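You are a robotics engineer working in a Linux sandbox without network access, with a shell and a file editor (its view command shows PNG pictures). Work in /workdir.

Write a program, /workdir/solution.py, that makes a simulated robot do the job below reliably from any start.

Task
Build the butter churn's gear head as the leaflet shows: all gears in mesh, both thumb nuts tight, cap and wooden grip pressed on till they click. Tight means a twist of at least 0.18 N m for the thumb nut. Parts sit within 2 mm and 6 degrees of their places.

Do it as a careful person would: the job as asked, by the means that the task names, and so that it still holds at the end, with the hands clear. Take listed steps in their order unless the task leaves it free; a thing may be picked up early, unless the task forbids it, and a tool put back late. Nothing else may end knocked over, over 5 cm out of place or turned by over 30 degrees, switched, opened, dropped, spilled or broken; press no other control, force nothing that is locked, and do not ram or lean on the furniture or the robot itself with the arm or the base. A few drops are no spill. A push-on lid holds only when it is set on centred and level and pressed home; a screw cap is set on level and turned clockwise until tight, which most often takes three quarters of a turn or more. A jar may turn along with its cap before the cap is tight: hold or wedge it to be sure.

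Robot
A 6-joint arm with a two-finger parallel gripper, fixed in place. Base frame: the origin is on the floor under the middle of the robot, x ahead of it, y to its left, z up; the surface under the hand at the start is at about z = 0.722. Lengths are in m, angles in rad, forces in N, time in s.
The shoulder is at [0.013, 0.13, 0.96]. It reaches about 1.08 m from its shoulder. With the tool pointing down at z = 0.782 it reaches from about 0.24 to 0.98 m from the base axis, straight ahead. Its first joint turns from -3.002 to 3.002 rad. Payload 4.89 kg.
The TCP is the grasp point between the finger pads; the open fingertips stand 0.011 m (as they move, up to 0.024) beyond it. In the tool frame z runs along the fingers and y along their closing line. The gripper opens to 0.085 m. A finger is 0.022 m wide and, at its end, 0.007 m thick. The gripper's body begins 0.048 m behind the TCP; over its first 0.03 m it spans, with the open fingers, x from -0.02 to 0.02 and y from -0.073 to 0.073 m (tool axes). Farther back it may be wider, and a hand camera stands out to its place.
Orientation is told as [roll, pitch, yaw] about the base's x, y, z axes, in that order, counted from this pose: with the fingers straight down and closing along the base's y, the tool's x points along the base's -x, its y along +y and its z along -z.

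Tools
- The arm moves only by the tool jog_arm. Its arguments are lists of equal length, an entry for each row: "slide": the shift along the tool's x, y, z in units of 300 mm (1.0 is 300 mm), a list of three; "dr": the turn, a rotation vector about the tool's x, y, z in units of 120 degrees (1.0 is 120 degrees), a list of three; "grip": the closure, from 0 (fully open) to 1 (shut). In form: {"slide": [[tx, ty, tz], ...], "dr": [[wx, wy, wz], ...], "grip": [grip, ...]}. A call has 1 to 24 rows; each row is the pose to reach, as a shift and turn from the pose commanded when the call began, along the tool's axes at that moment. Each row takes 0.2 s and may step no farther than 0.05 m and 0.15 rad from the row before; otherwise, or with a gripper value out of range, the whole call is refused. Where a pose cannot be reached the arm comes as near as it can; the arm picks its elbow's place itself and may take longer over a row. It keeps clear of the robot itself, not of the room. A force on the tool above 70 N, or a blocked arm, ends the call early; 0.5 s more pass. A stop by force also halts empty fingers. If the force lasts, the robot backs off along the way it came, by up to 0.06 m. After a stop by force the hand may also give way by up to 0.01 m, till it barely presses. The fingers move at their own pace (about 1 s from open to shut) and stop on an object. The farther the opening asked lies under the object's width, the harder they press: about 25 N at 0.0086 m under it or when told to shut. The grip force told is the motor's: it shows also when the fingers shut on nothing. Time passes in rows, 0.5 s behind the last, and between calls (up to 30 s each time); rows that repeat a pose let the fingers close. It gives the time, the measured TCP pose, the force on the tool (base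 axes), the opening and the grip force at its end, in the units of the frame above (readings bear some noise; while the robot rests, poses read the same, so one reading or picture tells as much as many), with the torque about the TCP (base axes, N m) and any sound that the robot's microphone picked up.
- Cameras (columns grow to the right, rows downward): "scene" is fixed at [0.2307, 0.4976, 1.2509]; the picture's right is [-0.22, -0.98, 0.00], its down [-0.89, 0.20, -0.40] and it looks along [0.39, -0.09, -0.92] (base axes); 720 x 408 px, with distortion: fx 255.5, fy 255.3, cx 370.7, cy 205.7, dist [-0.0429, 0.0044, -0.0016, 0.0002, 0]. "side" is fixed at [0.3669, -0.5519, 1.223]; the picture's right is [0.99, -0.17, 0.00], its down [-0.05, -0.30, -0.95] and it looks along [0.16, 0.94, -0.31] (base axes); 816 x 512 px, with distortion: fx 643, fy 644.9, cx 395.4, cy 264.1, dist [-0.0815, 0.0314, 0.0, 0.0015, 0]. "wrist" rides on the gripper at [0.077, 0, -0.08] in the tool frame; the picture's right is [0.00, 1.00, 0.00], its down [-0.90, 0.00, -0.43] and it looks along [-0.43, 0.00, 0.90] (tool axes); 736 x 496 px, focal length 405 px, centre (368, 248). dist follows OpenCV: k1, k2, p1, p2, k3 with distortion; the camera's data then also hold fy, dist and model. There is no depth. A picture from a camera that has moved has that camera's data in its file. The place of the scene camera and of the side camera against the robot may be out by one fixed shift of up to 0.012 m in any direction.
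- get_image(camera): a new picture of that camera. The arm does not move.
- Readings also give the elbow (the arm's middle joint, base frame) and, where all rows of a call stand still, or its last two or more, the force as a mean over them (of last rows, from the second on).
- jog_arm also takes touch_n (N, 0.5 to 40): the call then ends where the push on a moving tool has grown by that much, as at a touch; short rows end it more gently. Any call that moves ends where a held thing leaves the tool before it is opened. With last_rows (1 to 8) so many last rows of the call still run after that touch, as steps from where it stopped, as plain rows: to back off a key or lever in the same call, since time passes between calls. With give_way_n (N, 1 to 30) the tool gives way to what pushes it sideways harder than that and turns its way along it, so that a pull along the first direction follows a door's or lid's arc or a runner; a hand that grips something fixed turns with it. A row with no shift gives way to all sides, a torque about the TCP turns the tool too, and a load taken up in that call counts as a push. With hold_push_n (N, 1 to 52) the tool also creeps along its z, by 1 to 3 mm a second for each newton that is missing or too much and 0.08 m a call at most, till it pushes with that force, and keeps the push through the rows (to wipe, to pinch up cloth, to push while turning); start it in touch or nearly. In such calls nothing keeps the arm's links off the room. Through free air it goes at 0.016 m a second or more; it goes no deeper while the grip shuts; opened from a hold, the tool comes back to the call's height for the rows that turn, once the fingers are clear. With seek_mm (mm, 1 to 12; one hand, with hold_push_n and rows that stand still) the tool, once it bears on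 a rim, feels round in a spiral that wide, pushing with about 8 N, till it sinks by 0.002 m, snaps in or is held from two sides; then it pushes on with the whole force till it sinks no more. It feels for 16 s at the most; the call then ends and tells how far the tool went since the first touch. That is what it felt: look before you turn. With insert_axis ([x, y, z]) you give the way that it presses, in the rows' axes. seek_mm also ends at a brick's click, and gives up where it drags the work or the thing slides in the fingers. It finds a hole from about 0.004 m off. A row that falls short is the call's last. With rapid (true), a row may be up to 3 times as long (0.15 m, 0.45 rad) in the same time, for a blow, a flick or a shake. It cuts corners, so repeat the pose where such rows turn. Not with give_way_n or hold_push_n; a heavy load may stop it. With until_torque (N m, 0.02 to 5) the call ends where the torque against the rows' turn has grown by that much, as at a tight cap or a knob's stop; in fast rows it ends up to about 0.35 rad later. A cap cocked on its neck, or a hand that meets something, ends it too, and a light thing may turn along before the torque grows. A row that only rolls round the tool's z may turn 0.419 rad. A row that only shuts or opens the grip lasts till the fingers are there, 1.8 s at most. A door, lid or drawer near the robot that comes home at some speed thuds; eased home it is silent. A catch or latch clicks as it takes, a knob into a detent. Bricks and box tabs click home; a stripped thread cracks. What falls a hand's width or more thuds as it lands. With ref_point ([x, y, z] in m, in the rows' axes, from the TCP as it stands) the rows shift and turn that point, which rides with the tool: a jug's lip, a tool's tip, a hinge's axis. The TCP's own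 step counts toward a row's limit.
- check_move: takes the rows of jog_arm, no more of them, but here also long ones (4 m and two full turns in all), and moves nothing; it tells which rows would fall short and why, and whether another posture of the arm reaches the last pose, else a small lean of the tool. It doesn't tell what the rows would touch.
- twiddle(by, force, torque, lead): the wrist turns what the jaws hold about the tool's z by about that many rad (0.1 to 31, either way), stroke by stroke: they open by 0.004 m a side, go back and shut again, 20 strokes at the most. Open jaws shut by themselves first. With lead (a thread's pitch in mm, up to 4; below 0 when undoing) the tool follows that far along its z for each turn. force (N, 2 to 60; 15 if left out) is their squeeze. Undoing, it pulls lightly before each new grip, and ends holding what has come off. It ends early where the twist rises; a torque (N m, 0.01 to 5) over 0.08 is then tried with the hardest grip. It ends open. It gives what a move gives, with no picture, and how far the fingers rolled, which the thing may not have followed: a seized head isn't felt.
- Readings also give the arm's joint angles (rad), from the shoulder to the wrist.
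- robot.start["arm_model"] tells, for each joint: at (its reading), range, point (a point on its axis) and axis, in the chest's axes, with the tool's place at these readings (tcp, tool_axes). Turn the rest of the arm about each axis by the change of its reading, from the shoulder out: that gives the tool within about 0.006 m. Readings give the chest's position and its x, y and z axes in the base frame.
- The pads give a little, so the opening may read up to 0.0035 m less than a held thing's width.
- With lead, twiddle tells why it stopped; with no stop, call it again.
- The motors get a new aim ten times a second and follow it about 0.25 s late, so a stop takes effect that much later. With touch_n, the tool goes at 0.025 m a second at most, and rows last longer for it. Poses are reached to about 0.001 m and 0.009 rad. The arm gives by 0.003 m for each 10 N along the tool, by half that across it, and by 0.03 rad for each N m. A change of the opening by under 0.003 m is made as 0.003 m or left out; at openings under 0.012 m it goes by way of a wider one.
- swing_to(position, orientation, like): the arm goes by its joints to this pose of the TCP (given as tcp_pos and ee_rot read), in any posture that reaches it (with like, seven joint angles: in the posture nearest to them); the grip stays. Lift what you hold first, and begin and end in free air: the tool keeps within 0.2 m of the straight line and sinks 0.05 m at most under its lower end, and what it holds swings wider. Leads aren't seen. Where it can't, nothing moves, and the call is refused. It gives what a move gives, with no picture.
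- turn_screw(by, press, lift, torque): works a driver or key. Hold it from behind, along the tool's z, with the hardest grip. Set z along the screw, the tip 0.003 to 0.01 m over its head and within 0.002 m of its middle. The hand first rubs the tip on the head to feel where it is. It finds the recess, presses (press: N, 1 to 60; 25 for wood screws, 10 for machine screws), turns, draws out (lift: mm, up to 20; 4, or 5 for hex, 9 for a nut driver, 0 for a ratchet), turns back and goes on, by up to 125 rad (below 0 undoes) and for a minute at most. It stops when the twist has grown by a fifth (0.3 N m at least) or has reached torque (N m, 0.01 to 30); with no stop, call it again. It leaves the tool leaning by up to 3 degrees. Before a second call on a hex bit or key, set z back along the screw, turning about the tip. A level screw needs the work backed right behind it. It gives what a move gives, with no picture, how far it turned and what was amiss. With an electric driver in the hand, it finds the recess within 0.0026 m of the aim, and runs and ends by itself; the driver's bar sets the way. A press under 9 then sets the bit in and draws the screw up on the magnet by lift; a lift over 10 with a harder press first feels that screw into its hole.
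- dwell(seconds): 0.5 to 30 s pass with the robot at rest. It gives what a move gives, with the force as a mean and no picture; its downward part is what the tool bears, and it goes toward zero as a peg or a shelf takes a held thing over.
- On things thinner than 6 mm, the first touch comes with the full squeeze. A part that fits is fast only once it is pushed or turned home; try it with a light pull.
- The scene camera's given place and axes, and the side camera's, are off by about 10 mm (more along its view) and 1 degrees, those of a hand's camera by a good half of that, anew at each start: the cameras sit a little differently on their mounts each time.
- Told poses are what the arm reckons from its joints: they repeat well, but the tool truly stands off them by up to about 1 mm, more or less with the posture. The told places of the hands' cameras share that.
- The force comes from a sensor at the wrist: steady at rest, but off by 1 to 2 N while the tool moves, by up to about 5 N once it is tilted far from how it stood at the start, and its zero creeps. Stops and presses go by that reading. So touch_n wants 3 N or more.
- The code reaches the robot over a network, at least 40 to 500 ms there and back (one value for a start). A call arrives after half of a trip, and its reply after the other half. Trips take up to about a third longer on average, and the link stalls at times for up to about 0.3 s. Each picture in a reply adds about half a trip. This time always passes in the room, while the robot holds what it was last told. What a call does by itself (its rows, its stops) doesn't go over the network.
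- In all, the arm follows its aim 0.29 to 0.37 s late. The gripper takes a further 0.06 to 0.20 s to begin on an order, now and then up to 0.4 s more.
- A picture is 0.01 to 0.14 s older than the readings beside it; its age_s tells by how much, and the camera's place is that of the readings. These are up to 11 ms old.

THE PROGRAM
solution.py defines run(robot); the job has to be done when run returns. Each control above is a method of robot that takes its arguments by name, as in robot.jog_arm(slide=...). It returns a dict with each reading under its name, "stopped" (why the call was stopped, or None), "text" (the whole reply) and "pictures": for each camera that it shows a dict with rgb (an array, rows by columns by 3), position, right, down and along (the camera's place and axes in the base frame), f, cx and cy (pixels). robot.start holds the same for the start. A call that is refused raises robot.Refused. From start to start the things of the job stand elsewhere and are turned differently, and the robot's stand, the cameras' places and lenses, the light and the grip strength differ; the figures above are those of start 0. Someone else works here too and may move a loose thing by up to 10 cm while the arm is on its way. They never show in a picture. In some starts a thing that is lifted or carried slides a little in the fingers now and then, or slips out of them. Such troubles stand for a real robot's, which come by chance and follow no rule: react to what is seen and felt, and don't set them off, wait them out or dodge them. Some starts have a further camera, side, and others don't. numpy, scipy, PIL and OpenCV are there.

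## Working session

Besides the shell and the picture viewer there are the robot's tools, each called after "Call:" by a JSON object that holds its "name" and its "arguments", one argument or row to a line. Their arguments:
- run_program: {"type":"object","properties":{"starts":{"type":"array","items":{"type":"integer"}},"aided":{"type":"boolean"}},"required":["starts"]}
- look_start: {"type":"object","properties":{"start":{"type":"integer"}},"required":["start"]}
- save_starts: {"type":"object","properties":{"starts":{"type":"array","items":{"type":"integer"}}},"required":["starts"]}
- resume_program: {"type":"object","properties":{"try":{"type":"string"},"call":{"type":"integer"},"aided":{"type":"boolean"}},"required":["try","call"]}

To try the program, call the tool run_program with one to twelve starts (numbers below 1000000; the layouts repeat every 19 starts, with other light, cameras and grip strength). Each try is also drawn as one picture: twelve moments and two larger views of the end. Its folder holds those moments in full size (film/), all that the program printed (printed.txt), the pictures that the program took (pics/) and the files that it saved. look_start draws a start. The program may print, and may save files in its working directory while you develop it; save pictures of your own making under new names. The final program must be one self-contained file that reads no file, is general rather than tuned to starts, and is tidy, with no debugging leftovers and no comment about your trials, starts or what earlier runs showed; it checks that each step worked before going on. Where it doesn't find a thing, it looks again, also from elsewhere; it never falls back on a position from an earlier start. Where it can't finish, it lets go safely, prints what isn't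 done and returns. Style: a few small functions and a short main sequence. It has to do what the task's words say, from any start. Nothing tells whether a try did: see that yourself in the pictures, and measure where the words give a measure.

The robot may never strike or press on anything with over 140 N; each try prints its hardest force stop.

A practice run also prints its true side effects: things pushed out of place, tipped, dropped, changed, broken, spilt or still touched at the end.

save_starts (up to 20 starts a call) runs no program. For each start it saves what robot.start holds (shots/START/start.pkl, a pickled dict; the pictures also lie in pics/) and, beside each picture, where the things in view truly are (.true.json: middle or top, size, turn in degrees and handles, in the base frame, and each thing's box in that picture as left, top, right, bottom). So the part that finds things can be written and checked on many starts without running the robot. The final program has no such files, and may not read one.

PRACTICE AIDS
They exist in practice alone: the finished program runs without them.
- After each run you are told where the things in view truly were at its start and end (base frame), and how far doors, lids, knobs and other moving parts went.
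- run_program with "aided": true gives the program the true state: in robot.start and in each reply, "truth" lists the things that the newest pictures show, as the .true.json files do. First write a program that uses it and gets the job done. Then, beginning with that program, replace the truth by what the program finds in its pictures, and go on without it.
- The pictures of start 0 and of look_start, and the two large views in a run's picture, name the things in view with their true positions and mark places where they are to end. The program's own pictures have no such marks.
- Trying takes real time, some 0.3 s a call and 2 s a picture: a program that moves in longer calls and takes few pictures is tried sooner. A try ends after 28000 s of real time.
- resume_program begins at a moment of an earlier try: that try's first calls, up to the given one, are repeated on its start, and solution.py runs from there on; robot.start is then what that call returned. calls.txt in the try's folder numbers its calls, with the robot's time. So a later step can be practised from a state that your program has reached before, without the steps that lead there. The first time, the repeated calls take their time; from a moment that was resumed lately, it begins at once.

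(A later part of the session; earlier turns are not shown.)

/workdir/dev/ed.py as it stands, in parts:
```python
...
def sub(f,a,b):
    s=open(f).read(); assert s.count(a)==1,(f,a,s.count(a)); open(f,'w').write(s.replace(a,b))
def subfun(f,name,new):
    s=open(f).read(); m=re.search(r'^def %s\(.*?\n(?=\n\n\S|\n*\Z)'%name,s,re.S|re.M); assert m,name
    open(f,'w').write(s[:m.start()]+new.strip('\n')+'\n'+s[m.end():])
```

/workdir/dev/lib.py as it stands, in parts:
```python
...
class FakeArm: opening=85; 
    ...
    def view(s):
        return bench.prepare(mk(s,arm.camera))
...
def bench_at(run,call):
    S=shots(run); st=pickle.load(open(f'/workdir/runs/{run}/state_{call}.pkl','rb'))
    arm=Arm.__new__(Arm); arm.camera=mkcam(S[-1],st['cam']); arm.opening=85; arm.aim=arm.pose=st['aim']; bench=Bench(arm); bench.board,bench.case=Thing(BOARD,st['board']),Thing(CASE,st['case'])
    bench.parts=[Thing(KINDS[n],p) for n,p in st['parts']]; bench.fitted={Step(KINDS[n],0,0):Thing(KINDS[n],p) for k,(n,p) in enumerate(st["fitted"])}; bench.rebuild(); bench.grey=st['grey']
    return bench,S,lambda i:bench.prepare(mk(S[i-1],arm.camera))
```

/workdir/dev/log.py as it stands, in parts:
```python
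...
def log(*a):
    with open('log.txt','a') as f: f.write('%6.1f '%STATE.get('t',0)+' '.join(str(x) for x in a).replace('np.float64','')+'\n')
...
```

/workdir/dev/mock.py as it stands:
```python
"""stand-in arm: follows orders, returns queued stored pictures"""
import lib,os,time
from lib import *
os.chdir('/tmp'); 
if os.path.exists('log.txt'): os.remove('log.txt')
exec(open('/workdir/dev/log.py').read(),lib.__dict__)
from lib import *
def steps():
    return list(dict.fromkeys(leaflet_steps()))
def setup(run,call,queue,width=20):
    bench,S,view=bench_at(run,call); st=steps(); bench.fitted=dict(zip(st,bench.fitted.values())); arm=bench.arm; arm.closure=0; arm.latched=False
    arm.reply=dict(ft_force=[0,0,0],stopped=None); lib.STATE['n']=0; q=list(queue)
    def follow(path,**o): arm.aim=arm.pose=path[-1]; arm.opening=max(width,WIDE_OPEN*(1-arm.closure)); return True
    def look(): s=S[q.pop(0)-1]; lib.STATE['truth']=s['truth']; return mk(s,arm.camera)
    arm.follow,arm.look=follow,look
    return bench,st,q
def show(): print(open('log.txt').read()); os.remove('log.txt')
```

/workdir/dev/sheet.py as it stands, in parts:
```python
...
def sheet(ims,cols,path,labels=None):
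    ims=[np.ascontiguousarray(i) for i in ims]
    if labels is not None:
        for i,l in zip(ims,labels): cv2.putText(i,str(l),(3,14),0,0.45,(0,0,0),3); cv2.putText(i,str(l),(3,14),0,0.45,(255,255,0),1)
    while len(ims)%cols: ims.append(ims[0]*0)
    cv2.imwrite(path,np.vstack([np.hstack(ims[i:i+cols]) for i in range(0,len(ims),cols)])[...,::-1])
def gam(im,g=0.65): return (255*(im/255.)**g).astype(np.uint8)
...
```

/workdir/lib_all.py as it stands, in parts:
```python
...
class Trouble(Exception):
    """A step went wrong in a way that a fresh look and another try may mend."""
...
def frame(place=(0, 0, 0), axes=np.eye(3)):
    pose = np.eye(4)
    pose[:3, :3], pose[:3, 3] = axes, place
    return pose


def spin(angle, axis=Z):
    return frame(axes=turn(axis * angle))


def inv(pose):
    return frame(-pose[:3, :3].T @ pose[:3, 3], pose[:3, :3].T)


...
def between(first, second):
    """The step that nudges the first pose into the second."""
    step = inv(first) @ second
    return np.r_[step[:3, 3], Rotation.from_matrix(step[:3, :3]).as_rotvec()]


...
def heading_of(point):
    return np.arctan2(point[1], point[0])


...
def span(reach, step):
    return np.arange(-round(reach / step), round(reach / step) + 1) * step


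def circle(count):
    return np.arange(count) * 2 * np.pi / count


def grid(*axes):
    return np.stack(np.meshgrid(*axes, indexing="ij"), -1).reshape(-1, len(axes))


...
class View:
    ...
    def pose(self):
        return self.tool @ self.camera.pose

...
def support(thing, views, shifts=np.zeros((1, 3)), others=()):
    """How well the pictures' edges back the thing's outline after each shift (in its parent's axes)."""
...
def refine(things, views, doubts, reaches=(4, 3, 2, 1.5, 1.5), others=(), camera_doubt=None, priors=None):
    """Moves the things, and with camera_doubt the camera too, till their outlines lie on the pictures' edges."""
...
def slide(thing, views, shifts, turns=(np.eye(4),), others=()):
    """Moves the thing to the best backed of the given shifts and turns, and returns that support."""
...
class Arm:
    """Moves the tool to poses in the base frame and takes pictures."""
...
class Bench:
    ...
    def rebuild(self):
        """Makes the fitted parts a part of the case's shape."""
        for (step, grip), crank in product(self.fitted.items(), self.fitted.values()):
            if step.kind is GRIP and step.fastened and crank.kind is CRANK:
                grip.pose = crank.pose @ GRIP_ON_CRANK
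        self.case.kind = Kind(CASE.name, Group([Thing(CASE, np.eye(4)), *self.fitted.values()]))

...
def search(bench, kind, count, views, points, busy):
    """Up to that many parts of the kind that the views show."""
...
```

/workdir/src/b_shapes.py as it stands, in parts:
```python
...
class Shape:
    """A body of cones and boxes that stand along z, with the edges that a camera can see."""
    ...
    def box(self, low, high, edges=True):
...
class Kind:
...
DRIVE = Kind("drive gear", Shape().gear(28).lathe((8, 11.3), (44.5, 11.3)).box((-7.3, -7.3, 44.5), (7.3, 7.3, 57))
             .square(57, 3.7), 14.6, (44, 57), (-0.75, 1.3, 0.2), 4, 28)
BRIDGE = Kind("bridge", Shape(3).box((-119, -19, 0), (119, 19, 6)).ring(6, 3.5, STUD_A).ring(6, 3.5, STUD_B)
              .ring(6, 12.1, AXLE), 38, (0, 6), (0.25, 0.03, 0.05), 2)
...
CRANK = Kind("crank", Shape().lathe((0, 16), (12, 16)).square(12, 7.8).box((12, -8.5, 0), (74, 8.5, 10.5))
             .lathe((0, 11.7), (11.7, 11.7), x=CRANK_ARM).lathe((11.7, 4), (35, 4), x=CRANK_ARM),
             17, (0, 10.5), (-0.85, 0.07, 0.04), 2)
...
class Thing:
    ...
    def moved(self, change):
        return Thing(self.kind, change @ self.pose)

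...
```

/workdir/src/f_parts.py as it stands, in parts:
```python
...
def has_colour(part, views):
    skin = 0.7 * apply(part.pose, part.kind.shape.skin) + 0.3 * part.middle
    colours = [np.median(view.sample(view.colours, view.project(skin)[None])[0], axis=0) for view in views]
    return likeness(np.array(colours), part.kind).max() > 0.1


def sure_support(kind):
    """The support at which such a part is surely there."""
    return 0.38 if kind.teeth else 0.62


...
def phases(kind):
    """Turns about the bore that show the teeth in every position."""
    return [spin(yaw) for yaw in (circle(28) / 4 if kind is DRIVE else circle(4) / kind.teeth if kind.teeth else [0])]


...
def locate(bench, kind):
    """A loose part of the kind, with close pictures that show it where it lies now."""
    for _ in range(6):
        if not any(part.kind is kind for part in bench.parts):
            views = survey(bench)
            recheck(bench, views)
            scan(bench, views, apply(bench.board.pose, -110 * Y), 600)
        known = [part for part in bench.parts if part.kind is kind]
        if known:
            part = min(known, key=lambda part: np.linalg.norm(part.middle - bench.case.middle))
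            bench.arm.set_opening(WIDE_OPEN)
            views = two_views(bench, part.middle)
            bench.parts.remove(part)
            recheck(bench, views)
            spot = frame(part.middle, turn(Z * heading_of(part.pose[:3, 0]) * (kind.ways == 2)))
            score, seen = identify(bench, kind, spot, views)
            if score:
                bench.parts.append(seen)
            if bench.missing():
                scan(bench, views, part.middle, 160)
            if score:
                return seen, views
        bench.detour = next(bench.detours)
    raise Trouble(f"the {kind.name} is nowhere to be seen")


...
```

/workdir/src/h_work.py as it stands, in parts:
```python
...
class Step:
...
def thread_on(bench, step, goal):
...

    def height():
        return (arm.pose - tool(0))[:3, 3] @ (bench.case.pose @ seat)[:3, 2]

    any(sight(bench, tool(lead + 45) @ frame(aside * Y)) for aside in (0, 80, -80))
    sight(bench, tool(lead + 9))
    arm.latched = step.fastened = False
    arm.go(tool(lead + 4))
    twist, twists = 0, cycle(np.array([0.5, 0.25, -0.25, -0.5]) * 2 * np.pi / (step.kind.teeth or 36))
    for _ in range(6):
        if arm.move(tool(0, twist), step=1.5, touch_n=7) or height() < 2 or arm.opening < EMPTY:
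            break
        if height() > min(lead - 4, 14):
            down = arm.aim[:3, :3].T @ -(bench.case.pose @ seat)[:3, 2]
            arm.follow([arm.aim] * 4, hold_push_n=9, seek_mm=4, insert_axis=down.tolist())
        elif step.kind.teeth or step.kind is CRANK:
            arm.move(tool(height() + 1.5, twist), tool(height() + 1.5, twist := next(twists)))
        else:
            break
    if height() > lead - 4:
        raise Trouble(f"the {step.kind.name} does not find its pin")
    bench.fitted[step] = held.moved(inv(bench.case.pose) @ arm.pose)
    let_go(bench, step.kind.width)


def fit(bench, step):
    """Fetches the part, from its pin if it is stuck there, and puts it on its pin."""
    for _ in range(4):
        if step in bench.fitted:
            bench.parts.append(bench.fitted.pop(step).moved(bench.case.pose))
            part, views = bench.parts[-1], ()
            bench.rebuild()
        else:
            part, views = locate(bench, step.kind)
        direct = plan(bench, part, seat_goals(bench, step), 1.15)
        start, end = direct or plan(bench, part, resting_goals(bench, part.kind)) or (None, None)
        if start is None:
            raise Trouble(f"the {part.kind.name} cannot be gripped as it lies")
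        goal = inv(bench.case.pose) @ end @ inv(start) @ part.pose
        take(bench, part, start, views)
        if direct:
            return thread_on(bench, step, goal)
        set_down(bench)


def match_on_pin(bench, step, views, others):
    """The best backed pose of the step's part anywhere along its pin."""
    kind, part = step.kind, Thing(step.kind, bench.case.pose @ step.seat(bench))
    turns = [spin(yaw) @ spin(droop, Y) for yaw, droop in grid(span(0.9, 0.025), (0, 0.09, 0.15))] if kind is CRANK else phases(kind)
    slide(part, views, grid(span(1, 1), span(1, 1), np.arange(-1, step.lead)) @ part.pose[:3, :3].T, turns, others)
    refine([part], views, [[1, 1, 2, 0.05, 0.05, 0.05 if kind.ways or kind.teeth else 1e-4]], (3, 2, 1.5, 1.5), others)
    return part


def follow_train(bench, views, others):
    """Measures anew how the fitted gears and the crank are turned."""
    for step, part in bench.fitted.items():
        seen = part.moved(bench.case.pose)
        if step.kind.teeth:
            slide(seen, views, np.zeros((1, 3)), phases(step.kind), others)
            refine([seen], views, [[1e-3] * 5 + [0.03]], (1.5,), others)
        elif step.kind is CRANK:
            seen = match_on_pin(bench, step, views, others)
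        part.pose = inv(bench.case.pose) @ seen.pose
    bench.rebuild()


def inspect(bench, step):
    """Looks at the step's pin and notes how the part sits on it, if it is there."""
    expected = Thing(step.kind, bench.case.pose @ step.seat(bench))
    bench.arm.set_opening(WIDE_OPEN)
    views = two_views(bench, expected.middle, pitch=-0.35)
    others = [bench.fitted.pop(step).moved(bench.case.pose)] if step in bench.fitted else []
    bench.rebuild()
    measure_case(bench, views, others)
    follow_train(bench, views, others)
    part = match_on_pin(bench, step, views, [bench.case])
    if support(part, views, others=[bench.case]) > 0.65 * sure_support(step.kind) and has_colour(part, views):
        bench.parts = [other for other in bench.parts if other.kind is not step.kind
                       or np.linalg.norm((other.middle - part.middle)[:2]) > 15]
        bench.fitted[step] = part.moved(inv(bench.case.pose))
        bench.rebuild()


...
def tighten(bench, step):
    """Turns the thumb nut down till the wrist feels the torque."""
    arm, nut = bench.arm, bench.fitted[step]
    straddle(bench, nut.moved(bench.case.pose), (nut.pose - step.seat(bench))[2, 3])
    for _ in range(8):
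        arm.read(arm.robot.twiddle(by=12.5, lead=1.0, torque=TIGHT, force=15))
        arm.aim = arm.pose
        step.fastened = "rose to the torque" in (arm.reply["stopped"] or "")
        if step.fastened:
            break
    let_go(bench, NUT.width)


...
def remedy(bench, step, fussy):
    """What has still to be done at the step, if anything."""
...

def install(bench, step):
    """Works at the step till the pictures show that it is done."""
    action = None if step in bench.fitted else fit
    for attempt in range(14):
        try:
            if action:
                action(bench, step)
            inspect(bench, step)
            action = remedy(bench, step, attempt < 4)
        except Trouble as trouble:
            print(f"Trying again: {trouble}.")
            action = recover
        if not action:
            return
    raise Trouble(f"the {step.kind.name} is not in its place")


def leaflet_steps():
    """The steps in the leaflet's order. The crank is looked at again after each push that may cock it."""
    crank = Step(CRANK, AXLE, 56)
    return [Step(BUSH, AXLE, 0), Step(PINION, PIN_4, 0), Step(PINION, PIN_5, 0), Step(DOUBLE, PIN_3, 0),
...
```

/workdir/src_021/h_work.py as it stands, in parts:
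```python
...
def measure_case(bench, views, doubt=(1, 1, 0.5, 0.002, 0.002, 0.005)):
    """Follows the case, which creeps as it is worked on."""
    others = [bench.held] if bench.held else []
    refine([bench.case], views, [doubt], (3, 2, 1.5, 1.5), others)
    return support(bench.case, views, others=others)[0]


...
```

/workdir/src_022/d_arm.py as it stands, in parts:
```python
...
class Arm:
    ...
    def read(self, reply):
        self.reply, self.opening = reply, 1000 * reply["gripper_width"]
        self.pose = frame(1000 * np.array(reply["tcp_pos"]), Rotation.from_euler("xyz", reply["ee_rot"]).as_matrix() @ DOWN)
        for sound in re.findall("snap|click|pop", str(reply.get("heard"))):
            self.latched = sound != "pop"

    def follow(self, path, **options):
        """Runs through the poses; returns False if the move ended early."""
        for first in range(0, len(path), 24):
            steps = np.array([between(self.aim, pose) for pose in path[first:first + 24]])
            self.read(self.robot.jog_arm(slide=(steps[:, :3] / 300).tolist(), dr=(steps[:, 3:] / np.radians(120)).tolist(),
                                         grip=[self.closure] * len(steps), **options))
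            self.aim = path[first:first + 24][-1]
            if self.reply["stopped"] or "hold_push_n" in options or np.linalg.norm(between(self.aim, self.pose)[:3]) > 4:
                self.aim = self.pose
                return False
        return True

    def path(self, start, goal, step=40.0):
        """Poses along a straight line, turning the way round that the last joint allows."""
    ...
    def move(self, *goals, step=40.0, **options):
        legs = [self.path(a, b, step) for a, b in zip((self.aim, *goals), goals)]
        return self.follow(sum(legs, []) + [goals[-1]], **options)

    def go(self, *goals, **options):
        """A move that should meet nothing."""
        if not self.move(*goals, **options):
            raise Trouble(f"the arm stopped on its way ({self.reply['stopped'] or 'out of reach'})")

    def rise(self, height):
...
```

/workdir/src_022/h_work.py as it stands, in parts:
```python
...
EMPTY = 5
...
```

Call:
{"name": "run_program", "arguments": {
  "starts": [0]
}}

```text
start 0: the program ran to its end; ended at 45 s after 15 calls; force stops 0; side effects: none; picture: runs/025_start0/film.png
truly, at the start (base frame, m): gear case middle [0.602, 0.403, 0.778], turned -149.0 degrees; wide bush middle [0.523, 0.665, 0.737], turned -14.0 degrees; pinion middle [0.916, 0.188, 0.739], turned 101.0 degrees; collar middle [0.843, 0.175, 0.738], turned 72.0 degrees; pinion middle [0.511, 0.518, 0.739], turned 61.0 degrees; collar middle [0.846, 0.301, 0.738], turned -123.0 degrees; double gear middle [0.657, 0.653, 0.746], turned -110.0 degrees; drive gear middle [0.286, 0.735, 0.76], turned 111.0 degrees; pillar middle [0.765, 0.341, 0.747], turned 164.0 degrees; pillar middle [0.781, 0.594, 0.747], turned -135.0 degrees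; bridge middle [0.865, 0.385, 0.746], turned -45.0 degrees; crank middle [0.358, 0.84, 0.749], turned 95.0 degrees; thumb nut middle [0.706, 0.32, 0.738], turned 148.0 degrees; thumb nut middle [0.743, 0.545, 0.738], turned -119.0 degrees; axle cap middle [0.451, 0.503, 0.735], turned -63.0 degrees; wooden grip middle [0.556, 0.78, 0.744], turned 85.0 degrees
truly, at the end (base frame, m): gear case middle [0.602, 0.403, 0.778], turned -149.0 degrees; wide bush middle [0.523, 0.665, 0.737], turned -14.0 degrees; pinion middle [0.916, 0.188, 0.739], turned 101.0 degrees; collar middle [0.843, 0.175, 0.738], turned 72.0 degrees; pinion middle [0.511, 0.518, 0.739], turned 61.0 degrees; collar middle [0.846, 0.301, 0.738], turned -123.0 degrees; double gear middle [0.657, 0.653, 0.746], turned -110.0 degrees; drive gear middle [0.286, 0.735, 0.76], turned 111.0 degrees; pillar middle [0.765, 0.341, 0.747], turned 164.0 degrees; pillar middle [0.781, 0.594, 0.747], turned -135.0 degrees; bridge middle [0.865, 0.385, 0.746], turned -45.0 degrees; crank middle [0.358, 0.84, 0.749], turned 95.0 degrees; thumb nut middle [0.706, 0.32, 0.738], turned 148.0 degrees; thumb nut middle [0.743, 0.545, 0.738], turned -119.0 degrees; axle cap middle [0.451, 0.503, 0.735], turned -63.0 degrees; wooden grip middle [0.556, 0.78, 0.744], turned 85.0 degrees
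] | None | []
time: 11.4
tcp_pos: [0.4533, 0.2852, 0.7461]
ee_rot: [0.0, -0.003, 0.002]
ft_force: [-5.2, -2.0, 24.9]
mean force: [-4.66, -1.76, 22.26]
moment: [-0.06, 0.21, -0.01]
gripper_width: 0.0
grasp_force: 15.7
joint angles: [0.349, 0.469, 0.0, 2.211, 2.683, 1.573, 0.347]
elbow: [0.2392, 0.0719, 1.339]
joints allow a turn about the tool's z of: [2.618, -3.316]
chest position: [-0.0003, -0.0002, 0.96]
chest axes: [[1.0, 0.0, 0.0005], [0.0, 1.0, 0.0003], [-0.0005, -0.0003, 1.0]]
0 {} [0. 0. 0. 0. 0. 0.] [-5.3, -2.0, 24.9] | None | []
-30 {} [ -0.164  -0.    -21.3     0.      0.      0.   ] [0.1, 0.4, -0.7] | None | []
40 {'touch_n': 5} [ 0.463 -0.199 20.999  0.     0.     0.   ] [0.2, -0.1, 1.2] | stopped in row 13: the force on the tool changed by as much as was asked; the commanded pose now lies on the row's line, as far along as the tool got | ["stopped in row 13: the force on the tool changed by as much as was asked; the commanded pose now lies on the row's line, as far along as the tool got"]
0 {'hold_push_n': 9, 'seek_mm': 4} [-4.499 -0.109  0.113 -0.005 -0.002 -0.   ] [0.6, 4.7, 7.7] | None | ['the tool went since the first touch: [0.0043, -0.0004, 0.0001]']
time: 34.9
tcp_pos: [0.4575, 0.2849, 0.7463]
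ee_rot: [0.005, -0.005, 0.002]
ft_force: [0.6, 4.7, 7.7]
mean force: [-0.71, 0.25, 7.95]
moment: [0.04, 0.01, -0.05]
gripper_width: 0.0
grasp_force: 16.2
joint angles: [0.342, 0.473, 0.0, 2.206, 2.684, 1.567, 0.342]
elbow: [0.2401, 0.072, 1.3379]
joints allow a turn about the tool's z of: [2.618, -3.316]
the tool went since the first touch: [0.0043, -0.0004, 0.0001]
chest position: [-0.0, -0.0, 0.96]
chest axes: [[1.0, 0.0, 0.0001], [0.0, 1.0, 0.0], [-0.0001, 0.0, 1.0]]
0 {} [ 0.1   -0.1   -0.001  0.    -0.     0.002] [0.6, 5.1, 7.6] | None | []
-30 {} [  1.066  -1.266 -26.812   0.005   0.002  -0.002] [0.1, 0.2, -0.5] | None | []
[0. 0. 0. 0. 0. 0.] time: 42.2
tcp_pos: [0.4564, 0.2832, 0.7742]
ee_rot: [0.0, -0.003, 0.002]
ft_force: [-0.1, 0.4, -0.7]
mean force: [-0.18, 0.3, -0.54]
moment: [-0.06, 0.0, -0.03]
gripper_width: 0.0
grasp_force: 20.2
joint angles: [0.342, 0.398, 0.0, 2.199, 2.601, 1.573, 0.34]
elbow: [0.213, 0.0619, 1.3519]
chest position: [0.0001, -0.0, 0.96]
chest axes: [[1.0, 0.0, 0.0], [0.0, 1.0, 0.0], [0.0, 0.0, 1.0]]
fingers rolled: 0.0
strokes: 0
stopped: the jaws are shut, and hold nothing
0 {} [0. 0. 0. 0. 0. 0.] [-0.2, 0.4, -0.3] | None | []
-30 {} [  0.712   0.002 -29.302   0.      0.      0.   ] [0.3, 0.3, -1.1] | None | []
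```

```bash
cd /workdir && cp -r src src_023
grep -h " inspect" runs/02[23]_start*/log.txt | awk '{k="NONE"; for(i=1;i<=NF;i++){ if($i=="s") s=$(i+1)}; if($0!~/NONE/){match($0,/\] [a-z ]+ \[/); k=substr($0,RSTART+2,RLENGTH-4)}; a[k]=a[k]" "s} END{for(k in a) print k":"a[k]}' | while IFS=: read k v; do echo "$k: $(echo $v | tr ' ' '\n' | sort -n | awk '{a[NR]=$1} END{print NR, a[1],a[2],a[3],a[4],a[5],"..",a[int(NR/2)],"..",a[NR]}')"; done; for f in runs/023_start*/log.txt runs/022_start*/log.txt; do echo -n "$(echo $f | cut -c6-16): "; awk '/=====/{k=$3} /inspect NONE/{printf "%s:%s ",k,$5}' $f | cut -c1-170; echo; done | grep -v '^$'
```

```text
: 13 0.03 0.03 0.05 0.05 0.05 .. 0.05 .. 0.76
NONE: 93 -0.04 -0.03 -0.02 -0.01 0.01 .. 0.07 .. 0.80
pinion: 48 0.53 0.55 0.56 0.57 0.57 .. 0.62 .. 0.67
pillar: 32 0.56 0.59 0.59 0.65 0.66 .. 0.72 .. 0.88
double gear: 24 0.51 0.52 0.55 0.55 0.56 .. 0.60 .. 0.64
wooden grip: 15 0.72 0.72 0.73 0.74 0.76 .. 0.76 .. 0.78
axle cap: 12 0.84 0.85 0.85 0.85 0.86 .. 0.87 .. 0.91
thumb nut: 51 0.41 0.48 0.74 0.75 0.76 .. 0.79 .. 0.84
crank: 43 0.55 0.56 0.57 0.58 0.58 .. 0.63 .. 0.68
bridge: 15 0.45 0.62 0.63 0.68 0.69 .. 0.74 .. 0.85
drive gear: 31 0.53 0.54 0.54 0.55 0.55 .. 0.61 .. 0.65
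wide bush: 24 0.81 0.82 0.84 0.85 0.85 .. 0.88 .. 0.91
collar: 30 0.58 0.65 0.66 0.67 0.68 .. 0.72 .. 0.77
023_start79: pillar:0.73 pillar:0.75 pillar:0.68 pillar:0.72 pillar:0.74 pillar:0.65 pillar:0.72 
023_start80: pillar:0.80 pillar:0.79 pillar:0.79 pillar:0.78 pillar:0.77 
023_start81: pillar:0.68 collar:0.07 collar:0.03 
023_start85: pinion:0.04 crank:0.07 
023_start86: crank:0.19 crank:0.13 crank:0.14 crank:0.19 crank:0.14 crank:0.19 crank:0.13 
023_start88: crank:0.08 crank:0.11 crank:0.10 crank:0.08 crank:0.11 crank:0.11 crank:0.13 crank:0.10 
023_start89: pinion:0.03 wooden:0.22 wooden:0.08 wooden:0.09 wooden:0.19 wooden:0.20 wooden:0.08 wooden:0.09 
023_start90: double:0.04 collar:0.11 thumb:0.02 
023_start91: 
023_start92: drive:0.04 thumb:-0.01 crank:0.13 
023_start93: pillar:-0.04 pillar:-0.03 pillar:0.04 crank:0.09 
023_start94: thumb:0.02 thumb:0.35 thumb:0.34 thumb:0.31 thumb:0.32 
022_start57: crank:0.10 
022_start58: crank:0.07 
022_start59: crank:0.06 
022_start60: drive:0.03 drive:0.02 drive:0.05 drive:0.03 
022_start61: drive:0.03 drive:0.06 drive:0.05 drive:0.03 drive:0.05 
022_start62: drive:0.02 crank:0.08 
022_start66: drive:0.03 drive:0.05 drive:0.03 drive:0.04 drive:0.04 
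022_start67: drive:0.05 drive:0.04 drive:0.05 drive:0.04 drive:0.04 
022_start68: wide:0.04 pinion:0.01 pillar:-0.02 crank:0.12 
022_start69: drive:0.06 drive:0.04 drive:0.06 drive:0.06 drive:0.05 
022_start70: 
022_start75: drive:0.05 drive:0.04 drive:0.07 drive:0.04 drive:0.07 
```

```bash
cd /workdir && for s in 85 88 89; do echo "== $s"; dev/lg 023_start$s '===== crank' 1 $([ $s = 89 ] && echo 52 || echo 26) | grep -v " case \|located\|plan\|reached\|took"; done
```

```text
== 85
1331.8 ===== crank -52.9 call 442 shot 124 cpu 302
1376.7 hold [0.25 0. -0.1 0.05 -0.25 -0.07] s 0.57/0.57 crank [599.8 450.6 892.3] tilt 0.4 yaw -40 ERR [0.8 -0.4 -0.7] truetilt 1 yaw -40 shot 128
1381.6 hold [0.07 0.1 -0.03 0.07 -0.05 -0.13] s 0.54/0.55 crank [598.9 451.4 856.7] tilt 0.4 yaw -40 ERR [-0.1 -0.6 -1.3] truetilt 1 yaw -40 shot 129
1392.1 let go F [-1.3 -0.7 -1. ] p [597.5 452.1 835.4]
1406.5 inspect NONE s 0.07 shot 131
1406.5 remedy fit call 469
1461.5 survey shot 143
1461.5 scan missing ['crank'] -> ['crank']
1532.8 survey shot 155
1532.8 scan missing ['crank'] -> ['crank']
1604.7 survey shot 167
== 88
1268.0 ===== crank -52.9 call 418 shot 116 cpu 337
1306.5 hold [-0.15 0.14 0.03 -0.06 0.08 -0.17] s 0.66/0.66 crank [613.2 411.9 889.8] tilt 1.1 yaw 14 ERR [0.2 -0.1 -0.2] truetilt 1 yaw 15 shot 120
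1309.7 hold [0.01 0.01 0.01 0.1 0. -0.02] s 0.64/0.64 crank [613.8 411.8 854.6] tilt 1.1 yaw 14 ERR [-0.2 -0.2 -0.4] truetilt 1 yaw 15 shot 121
1316.0 STOP call 437 row 14: touch p [614.5 412.1 844.3] F [2. -0.2 -1. ] w 16.1
1319.5 STOP call 439 row 5: touch p [612.9 413.7 844.6] F [1.4 -0.5 -0.9] w 16.1
1323.2 STOP call 441 row 6: touch p [613.6 413.3 844.2] F [1.2 -0.1 -0.7] w 16.1
1326.6 STOP call 443 row 5: touch p [613.6 410.2 844.1] F [0.9 0.4 -0.6] w 16.1
1330.0 STOP call 445 row 5: touch p [615.5 408.2 843.9] F [1.3 -0.1 -0.5] w 16.1
1333.6 STOP call 447 row 5: touch p [612.6 414.1 843.7] F [1.1 -0.3 -0.8] w 16.1
1335.2 let go F [1.6 0.2 -3. ] p [612.8 412.4 844.9]
1349.0 inspect NONE s 0.08 shot 123
1349.0 remedy fit call 455
1397.8 survey shot 135
1397.8 scan missing ['crank'] -> []
1459.9 hold [-0.09 0.07 0.12 0.21 0.1 -0.05] s 0.65/0.65 crank [598.7 431.7 889.8] tilt 1.5 yaw 53 ERR [-0.3 -0.3 -1.2] truetilt 1 yaw 53 shot 139
== 89
1262.1 ===== crank -52.9 call 437 shot 124 cpu 327
1304.1 hold [0.15 -0.07 -0.26 -0.2 -0.17 -0.08] s 0.63/0.64 crank [622.2 400. 893.2] tilt 0.4 yaw -130 ERR [0.2 -0. 0.2] truetilt 0 yaw -130 shot 128
1308.2 hold [-0. 0.06 -0.06 0.03 -0.03 -0.03] s 0.64/0.64 crank [622.2 399.9 857.5] tilt 0.3 yaw -130 ERR [0.2 -0.1 0.5] truetilt 0 yaw -130 shot 129
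1315.4 let go F [-0.2 0.1 -0.7] p [621.2 399. 834. ]
1329.0 inspect [-0.17 -0.32 0.83 -0.82 5.29 6.18] crank [621. 399.9 823.5] tilt 5.5 yaw -129 ERR [-0. -0.1 0.5] truetilt 5 yaw -129 s 0.61 shot 131
1329.0 remedy true_up call 465
1329.0 TRUE_UP
1363.7 let go F [1.3 0.1 0.1] p [618.8 403.1 829.7]
1377.0 inspect [-0.38 -0.25 0.93 -0.94 5.12 1.01] crank [618.2 402.1 823.7] tilt 5.4 yaw -134 ERR [0.2 0.1 0.7] truetilt 5 yaw -134 s 0.59 shot 134
1377.0 ===== wooden grip 29.1 call 480 shot 134 cpu 349
1425.3 hold [0.14 -0.08 0.13 0.23 0.1 -0. ] s 0.22/0.21 wooden grip [584. 364.1 908.3] tilt 5.5 yaw -74 ERR [-1. -0.9 0.3] truetilt 10 yaw 132 shot 138
1429.5 hold [-0.03 -0.12 0.02 0.04 -0.06 -0. ] s 0.24/0.26 wooden grip [585.7 366.9 872.6] tilt 5.2 yaw -74 ERR [-1.3 -0.1 0.6] truetilt 10 yaw 132 shot 139
1436.4 STOP call 499 row 9: touch p [582.2 376.9 890.1] F [1.6 -0.9 1.3] w 26.5
1445.8 STOP call 500 row 4: it sank and bears again, or is held from two sides p [582.8 372.9 872.9] F [2.8 0.2 0.4] w 26.5
1447.8 let go F [-2.5 -6. 0.2] p [582.3 376.9 871.5]
1463.1 inspect [0.39 -0.45 -0.17 0.48 1.08 0. ] wooden grip [587. 366.3 837.8] tilt 10.0 yaw -132 ERR [-0. 0.3 0.8] truetilt 10 yaw 130 s 0.74 shot 141
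1463.1 remedy press call 508
1498.2 STOP call 511 row 16: touch p [582.2 360.4 881.6] F [-0.6 -1.6 2.3] w 0.0
1500.7 STOP call 512 HEARD snap p [582.2 360.4 880.1] F [-3. -4.2 11.7] w 0.0
1514.0 inspect NONE s 0.22 shot 143
1514.0 remedy fit call 518
1587.9 survey shot 155
1587.9 scan missing ['wooden grip'] -> ['wooden grip']
1654.7 survey shot 167
1654.7 scan missing ['wooden grip'] -> ['wooden grip']
1721.2 survey shot 179
1721.2 scan missing ['wooden grip'] -> ['wooden grip']
1787.6 survey shot 191
1787.6 scan missing ['wooden grip'] -> ['wooden grip']
1854.9 survey shot 203
1854.9 scan missing ['wooden grip'] -> ['wooden grip']
1921.8 survey shot 215
1921.8 scan missing ['wooden grip'] -> ['wooden grip']
1921.8 TROUBLE in locate the wooden grip is nowhere to be seen call 668 shot 215
```

```bash
cd /workdir && ls runs/023_start85/ runs/023_start85/pics | tail -22 | tr '\n' ' '; cat dev/sheet.py; cat py; ls runs/023_start88/pics | sed -n 225,290p | grep png | tr '\n' ' '
```

```text
581_wrist.json 581_wrist.png 583_wrist.json 583_wrist.png 585_wrist.json 585_wrist.png 587_wrist.json 587_wrist.png 589_wrist.json 589_wrist.png 591_wrist.json 591_wrist.png 593_wrist.json 593_wrist.png 595_wrist.json 595_wrist.png 597_wrist.json 597_wrist.png 599_wrist.json 599_wrist.png 601_wrist.json 601_wrist.png import cv2,numpy as np
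def sheet(ims,cols,path,labels=None):
    ims=[np.ascontiguousarray(i) for i in ims]
    if labels is not None:
        for i,l in zip(ims,labels): cv2.putText(i,str(l),(3,14),0,0.45,(0,0,0),3); cv2.putText(i,str(l),(3,14),0,0.45,(255,255,0),1)
    while len(ims)%cols: ims.append(ims[0]*0)
    cv2.imwrite(path,np.vstack([np.hstack(ims[i:i+cols]) for i in range(0,len(ims),cols)])[...,::-1])
def gam(im,g=0.65): return (255*(im/255.)**g).astype(np.uint8)
def crop(im,u,v,r,size):
    return cv2.resize(cv2.getRectSubPix(im,(2*r,2*r),(float(u),float(v))),(size,size),interpolation=cv2.INTER_CUBIC)
#!/bin/bash
export PYTHONPATH=/workdir/dev:$PYTHONPATH OMP_NUM_THREADS=1 OPENBLAS_NUM_THREADS=1
cd /workdir && exec python "$@"
1162_wrist.png 1164_wrist.png 1167_wrist.png 1169_wrist.png 1171_wrist.png 1173_wrist.png 1175_wrist.png 1177_wrist.png 1179_wrist.png 1181_wrist.png 1183_wrist.png 1185_wrist.png 1187_wrist.png 1189_wrist.png 1192_wrist.png 1194_wrist.png 1196_wrist.png 1198_wrist.png 1200_wrist.png 1202_wrist.png 1204_wrist.png 1206_wrist.png 1208_wrist.png 1210_wrist.png 1212_wrist.png 1215_wrist.png 1220_wrist.png 1222_wrist.png 1225_wrist.png 1227_wrist.png 122_wrist.png 1230_wrist.png 1232_wrist.png 
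```

```bash
cd /workdir && cat > dev/pv.py <<'E'
"""pv.py RUN scale first_call count  -> pics/t.png from the run's own pictures"""
import sys,glob,cv2,re
from sheet import *
run,k,first,n=sys.argv[1],float(sys.argv[2]),int(sys.argv[3]),int(sys.argv[4])
fs=sorted((int(re.findall(r'(\d+)_wrist',f)[0]),f) for f in glob.glob(f'/workdir/runs/{run}/pics/*_wrist.png'))
fs=[x for x in fs if x[0]>=first][:n]
sheet([cv2.resize(gam(cv2.imread(f)[...,::-1],.8),None,fx=k,fy=k,interpolation=cv2.INTER_AREA)[::-1,::-1] for _,f in fs],min(n,int(2.1/k)),'/workdir/pics/t.png',[c for c,_ in fs])
E
./py dev/pv.py 023_start85 0.7 459 4
```

```text
(no output)
```

View /workdir/pics/t.png

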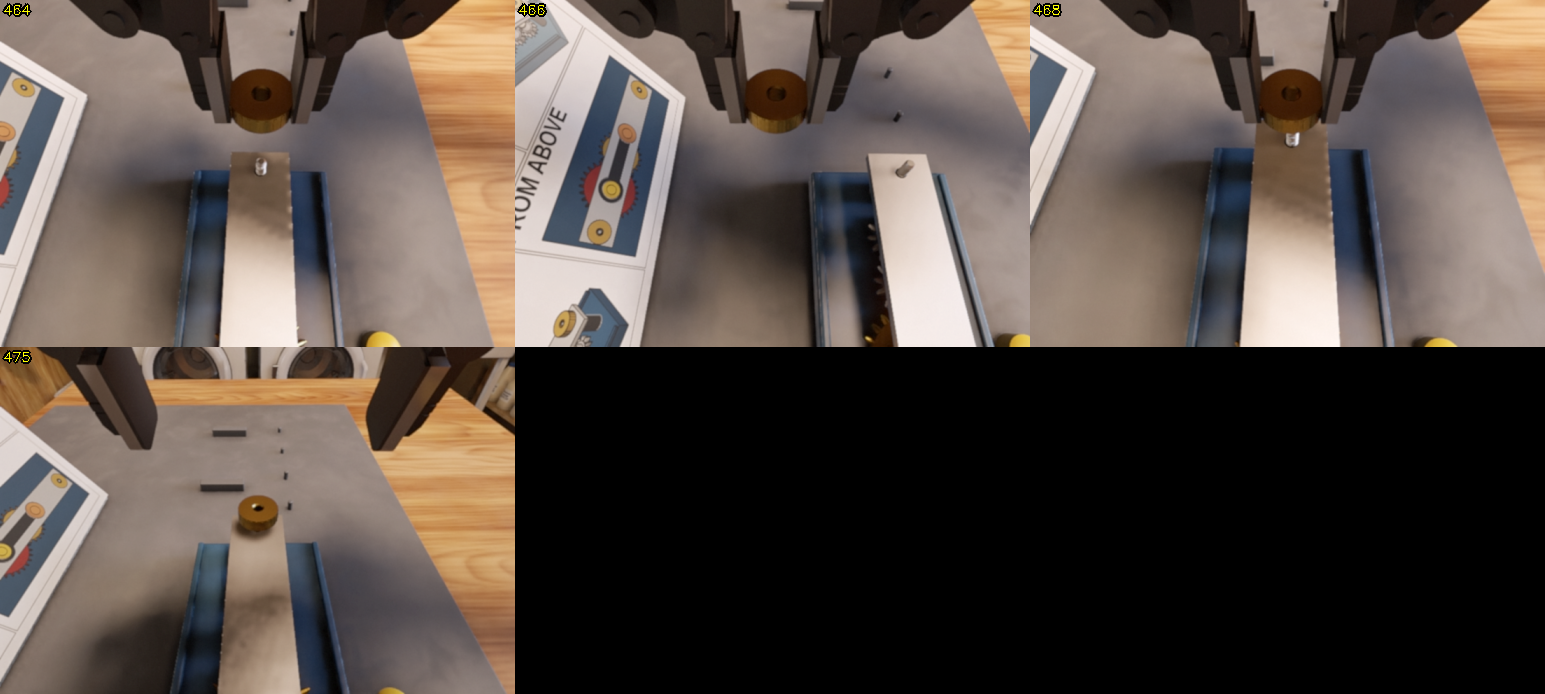

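```bash
cd /workdir && ./py dev/pv.py 023_start85 0.5 508 8
```

```text
(no output)
```

View /workdir/pics/t.png

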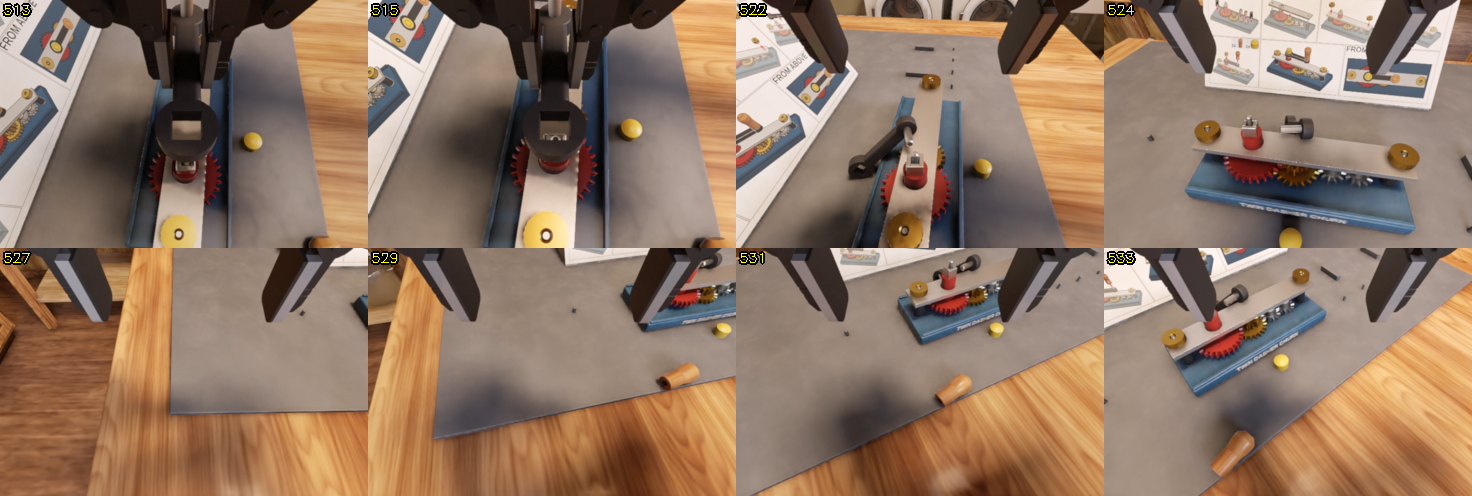

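```bash
cd /workdir && cat dev/ed.py && cat > /tmp/e1.py <<'E'
import sys; sys.path.insert(0,'dev')
from ed import *
sub('src/d_arm.py','''    def follow(self, path, **options):
        """Runs through the poses; returns False if the move ended early."""
        for first in range(0, len(path), 24):
            steps = np.array([between(self.aim, pose) for pose in path[first:first + 24]])
            self.read(self.robot.jog_arm(slide=(steps[:, :3] / 300).tolist(), dr=(steps[:, 3:] / np.radians(120)).tolist(),
                                         grip=[self.closure] * len(steps), **options))
            self.aim = path[first:first + 24][-1]
            if self.reply["stopped"] or "hold_push_n" in options or np.linalg.norm(between(self.aim, self.pose)[:3]) > 4:
                self.aim = self.pose
                return False
        return True
''','''    def aim_here(self):
        """Takes up the measured pose as the aim, but for a slight turn that is only the arm's give."""
        give = np.linalg.norm(between(self.aim, self.pose)[3:]) < 0.015 and "measured" not in (self.reply["stopped"] or "")
        self.aim = frame(self.pose[:3, 3], (self.aim if give else self.pose)[:3, :3])

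    def follow(self, path, **options):
        """Runs through the poses; returns False if the move ended early."""
        for rows in (path[first:first + 24] for first in range(0, len(path), 24)):
            steps = np.array([between(self.aim, pose) for pose in rows])
            self.read(self.robot.jog_arm(slide=(steps[:, :3] / 300).tolist(), dr=(steps[:, 3:] / np.radians(120)).tolist(),
                                         grip=[self.closure] * len(steps), **options))
            self.aim, miss = rows[-1], np.linalg.norm(between(rows[-1], self.pose)[:3])
            if self.reply["stopped"] or miss > 1.2:
                self.aim_here()
            if self.reply["stopped"] or miss > 6:
                return False
        return True
''')
sub('src/d_arm.py','''        """A move that should meet nothing."""
        if not self.move(*goals, **options):
            raise Trouble(f"the arm stopped on its way ({self.reply['stopped'] or 'out of reach'})")
''','''        """A move that should meet nothing; a near miss of the last goal is made up for."""
        if not self.move(*goals, **options):
            raise Trouble(f"the arm stopped on its way ({self.reply['stopped'] or 'out of reach'})")
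        if self.aim is not goals[-1]:
            self.move(goals[-1])
''')
sub('src/h_work.py','''        arm.aim = arm.pose
        step.fastened = "rose to the torque" in (arm.reply["stopped"] or "")
        if step.fastened:
            break
''','''        arm.aim = arm.pose
        step.fastened = "rose to the torque" in (arm.reply["stopped"] or "")
        if step.fastened or arm.opening < EMPTY:
            break
''')
E
./py /tmp/e1.py; grep -h "STOP" runs/023_start94/log.txt | sed -n 1,40p | cut -c1-150 | grep -v "force on the tool" | head -20
```

```text
import re
def sub(f,a,b):
    s=open(f).read(); assert s.count(a)==1,(f,a,s.count(a)); open(f,'w').write(s.replace(a,b))
def subfun(f,name,new):
    s=open(f).read(); m=re.search(r'^def %s\(.*?\n(?=\n\n\S|\n*\Z)'%name,s,re.S|re.M); assert m,name
    open(f,'w').write(s[:m.start()]+new.strip('\n')+'\n'+s[m.end():])
 179.3    STOP call 75 stopped in row 4: it sank and bears again, or is held from two sides; the commanded pose is now the   p [572.7 470.3 782.3] F [
 873.7    STOP call 424 stopped in row 5: the held thing left the tool; the commanded pose is now the measured one HEARD thud p [610.6 211.2 869.5] F 
1222.7    STOP call 476 the grip shut on nothing  p [531.6 508.2 823.2] F [-0.3 -0.4 -0.9] w 19.9
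1247.2    STOP call 477 the grip shut on nothing  p [533.6 508.2 823.3] F [-0.2 -0.4 -0.3] w 13.2
```

```bash
cd /workdir && cat > /tmp/e2.py <<'E'
import sys; sys.path.insert(0,'dev')
from ed import *
sub('src/h_work.py','''        if step.fastened or arm.opening < EMPTY:
            break
''','''        if arm.reply["stopped"]:
            break
''')
sub('src/b_shapes.py','''BRIDGE = Kind("bridge"''','''SQUARE = Kind("drive gear's square", Shape(1).box((-7.3, -7.3, 44.5), (7.3, 7.3, 57)).square(57, 3.7))
BRIDGE = Kind("bridge"''')
subfun('src/h_work.py','follow_train','''
def follow_train(bench, views, others):
    """Measures anew how the fitted gears and the crank are turned."""
    for step, part in bench.fitted.items():
        seen = part.moved(bench.case.pose)
        if step.kind is DRIVE:
            square = Thing(SQUARE, seen.pose)
            slide(square, views, grid(span(0.5, 0.5), span(0.5, 0.5), span(1, 1)), [spin(yaw) for yaw in circle(45) / 4], others)
            seen.pose = seen.pose @ spin(between(seen.pose, square.pose)[5])
        if step.kind.teeth:
            slide(seen, views, np.zeros((1, 3)), [spin(yaw) for yaw in span(np.pi, np.pi / 2) / step.kind.teeth], others)
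            refine([seen], views, [[1e-3] * 5 + [0.03]], (1.5,), others)
        elif step.kind is CRANK:
            seen = match_on_pin(bench, step, views, others)
        part.pose = inv(bench.case.pose) @ seen.pose
    bench.rebuild()
''')
E
./py /tmp/e2.py; cat > dev/t10.py <<'E'
"""drive yaw from square in stored inspect views"""
from mock import *
import lib,re
for run in sorted(glob.glob('/workdir/runs/02[23]_start*')):
    run=os.path.basename(run); L=open(f'/workdir/runs/{run}/log.txt').read()
    m=re.search(r'===== crank -52.9 call (\d+) shot (\d+)',L)
    if not m: continue
    call=int(m[1]); rest=L[m.end():]; n=re.search(r'inspect NONE s \S+ shot (\d+)',rest)
    if not n: continue
    try: b,S,view=bench_at(run,call); k=int(n[1]); vs=[view(k-1),view(k)]
    except Exception as e: print(run,e); continue
    T=[t for t in S[k-1]['truth'] if t['name']=='drive gear']
    st={s:p for s,p in zip(steps(),b.fitted.values())}; b.fitted=st; measure_case(b,vs,[])
    d=[p for p in st.values() if p.kind is DRIVE][0]; yaw=lambda: np.degrees(heading_of((b.case.pose@d.pose)[:3,0]))
    out=[]
    for off in (0,.3,-.5):
        d.pose=d.pose@spin(off); t=time.time(); follow_train(b,vs,[]); out.append(round((yaw()-T[0]['yaw']+45)%90-45,1))
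    sq=Thing(SQUARE,b.case.pose@d.pose); sc=[support(Thing(SQUARE,sq.pose@spin(a)),vs)[0] for a in np.radians([0,6,13,-13,26,-26,45])]
    print(run,out,np.array(sc),'%.1fs'%(time.time()-t))
E
./py dev/t10.py
```

```text
022_start57 [np.float64(-0.1), np.float64(-0.3), np.float64(-0.3)] [ 0.53  0.44  0.35  0.31  0.18  0.13 -0.  ] 0.1s
022_start58 [np.float64(0.7), np.float64(0.4), np.float64(0.2)] [0.57 0.5  0.31 0.29 0.07 0.14 0.01] 0.1s
022_start59 [np.float64(0.6), np.float64(1.2), np.float64(0.6)] [0.54 0.45 0.26 0.3  0.06 0.14 0.01] 0.1s
022_start62 [np.float64(-0.4), np.float64(0.8), np.float64(-0.1)] [0.46 0.43 0.29 0.29 0.13 0.13 0.07] 0.1s
022_start68 [np.float64(1.0), np.float64(1.5), np.float64(0.7)] [ 0.5   0.46  0.29  0.26  0.06  0.1  -0.03] 0.1s
023_start85 list index out of range
023_start86 [np.float64(-1.0), np.float64(-0.8), np.float64(-0.5)] [0.17 0.12 0.08 0.09 0.02 0.04 0.02] 0.1s
023_start88 [np.float64(-0.5), np.float64(0.2), np.float64(-0.6)] [0.62 0.52 0.29 0.31 0.09 0.09 0.02] 0.1s
023_start89 [np.float64(1.3), np.float64(0.1), np.float64(1.7)] [ 0.17  0.15  0.09  0.1  -0.02  0.01 -0.05] 0.1s
023_start92 [np.float64(1.0), np.float64(-0.9), np.float64(0.2)] [ 0.32  0.28  0.22  0.23  0.1   0.09 -0.02] 0.1s
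023_start93 list index out of range
```

```bash
cd /workdir && cat > /tmp/e3.py <<'E'
import sys; sys.path.insert(0,'dev')
from ed import *
sub('src/h_work.py','''    if support(part, views, others=[bench.case]) > 0.65 * sure_support(step.kind) and has_colour(part, views):
        bench.parts = [other for other in bench.parts if other.kind is not step.kind
                       or np.linalg.norm((other.middle - part.middle)[:2]) > 15]
        bench.fitted[step] = part.moved(inv(bench.case.pose))
        bench.rebuild()
''','''    if support(part, views, others=[bench.case]) > 0.62 * sure_support(step.kind) or step.fastened:
        bench.parts = [other for other in bench.parts if other.kind is not step.kind
                       or np.linalg.norm((other.middle - part.middle)[:2]) > 15]
        bench.fitted[step] = part.moved(inv(bench.case.pose))
        bench.rebuild()
''')
sub('src/h_work.py','''    turns = [spin(yaw) @ spin(droop, Y) for yaw, droop in grid(span(0.9, 0.025), (0, 0.09, 0.15))] if kind is CRANK else phases(kind)
    slide(part, views, grid(span(1, 1), span(1, 1), np.arange(-1, step.lead)) @ part.pose[:3, :3].T, turns, others)
''','''    swings = [spin(yaw) @ spin(droop, Y) for yaw, droop in grid(span(0.9, 0.03), (0.03, 0.09, 0.15, 0.21))]
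    shifts = grid(span(1, 1), span(1, 1), np.arange(-1, step.lead)) @ part.pose[:3, :3].T
    slide(part, views, shifts, swings if kind is CRANK else phases(kind), others)
''')
sub('src/h_work.py','''    twist, twists = 0, cycle(np.array([0.5, 0.25, -0.25, -0.5]) * 2 * np.pi / (step.kind.teeth or 36))
''','''    twist, twists = 0, cycle(np.array([0.25, -0.25, 0.5, -0.5]) * 2 * np.pi / (step.kind.teeth or 14))
''')
sub('src/h_work.py','''    if height() > lead - 4:
''','''    if height() > (4 if step.kind is CRANK else lead - 4):
''')
subfun('src/h_work.py','install','''
def install(bench, step):
    """Works at the step till the pictures show that it is done."""
    action, troubles = None if step.kind is CRANK else fit, Counter()
    for attempt in range(14):
        try:
            if action:
                action(bench, step)
            inspect(bench, step)
            action = remedy(bench, step, attempt < 5)
        except Trouble as trouble:
            troubles.update([str(trouble)])
            if max(troubles.values()) > 3:
                raise
            print(f"Trying again: {trouble}.")
            action = recover
        if not action:
            return
    raise Trouble(f"the {step.kind.name} is not in its place")
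''')
sub('src/f_parts.py','''    for _ in range(6):
        if not any''','''    for _ in range(4):
        if not any''')
E
./py /tmp/e3.py; grep -n "twists" src/h_work.py; git -C /workdir status 2>&1 | head -1; cat ev; cat dev/c2.py
```

```text
169:    twist, twists = 0, cycle(np.array([0.25, -0.25, 0.5, -0.5]) * 2 * np.pi / (step.kind.teeth or 14))
177:            arm.move(tool(height() + 1.5, twist), tool(height() + 1.5, twist := next(twists)))
bash: line 236: git: command not found
#!/bin/bash
cd /workdir; (./py dev/c2.py 19 20 21 22 24 25 26 27 38 23 28 > /tmp/a.txt 2>&1 & ./py dev/c2.py 31 32 33 34 35 36 37 50 29 30 > /tmp/b.txt 2>&1; wait; cat /tmp/a.txt /tmp/b.txt)
import lib
from lib import *
import os,time,sys
for d in sorted(glob.glob('/workdir/runs/01[5679]*')):
    r=os.path.basename(d)
    if not os.path.exists(d+'/state.pkl') or (sys.argv[1:] and not any(r.endswith(a) for a in sys.argv[1:])): continue
    bench,S,view=bench_of(r); V=[view(s) for s in S if s['tag']=='survey']; lib.DEBUG=[]
    T=list({(t['name'],tuple(np.round(t['centre'],2))):t for s in S for t in s['truth'] if t['name'] in KINDS and t['name']!='gear case'}.values())
    t0=time.time(); scan(bench,V,apply(bench.board.pose,np.array([0,-110,0.])),560); out=[]; sc=[]
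    for t in T:
        c=1000*np.array(t['centre']); m=[p for p in bench.parts if p.kind.name==t['name'] and np.linalg.norm(p.middle-c)<15]
        if not m: out.append('MISS %s t%d %s'%(t['name'],t['tilt'],[('%.2f %.2f'%(x[1],x[3]),x[5]) for x in lib.DEBUG if x[0]==t['name'] and np.linalg.norm(x[2][:2]-c[:2])<30])); continue
        p=m[0]; e=np.linalg.norm(p.middle-c); tl=np.degrees(p.tilt); tt=t['tilt']
        if p.kind in TUBES: tl,tt=min(tl,180-tl),min(tt,180-tt)
        s=[x[3] for x in lib.DEBUG if x[4] is p][0]; sc.append(s)
        if e>2.5 or abs(tl-tt)>4 or s<(.33 if p.kind.teeth else .5): out.append('%s e%.1f t%d/%d s%.2f'%(t['name'],e,tl,tt,s))
    false=[(x[0][:6],round(x[3],2)) for x in lib.DEBUG if x[5] and x[3]>(.3 if KINDS[x[0]].teeth else .45) and not any(t['name']==x[0] and np.linalg.norm(x[4].middle-1000*np.array(t['centre']))<15 for t in T)]
    print(r[4:],'%.0fs'%(time.time()-t0),len(bench.parts),'; '.join(out),'FALSE' if false else '',str(false).replace('np.float64','') if false else '',flush=True)
```

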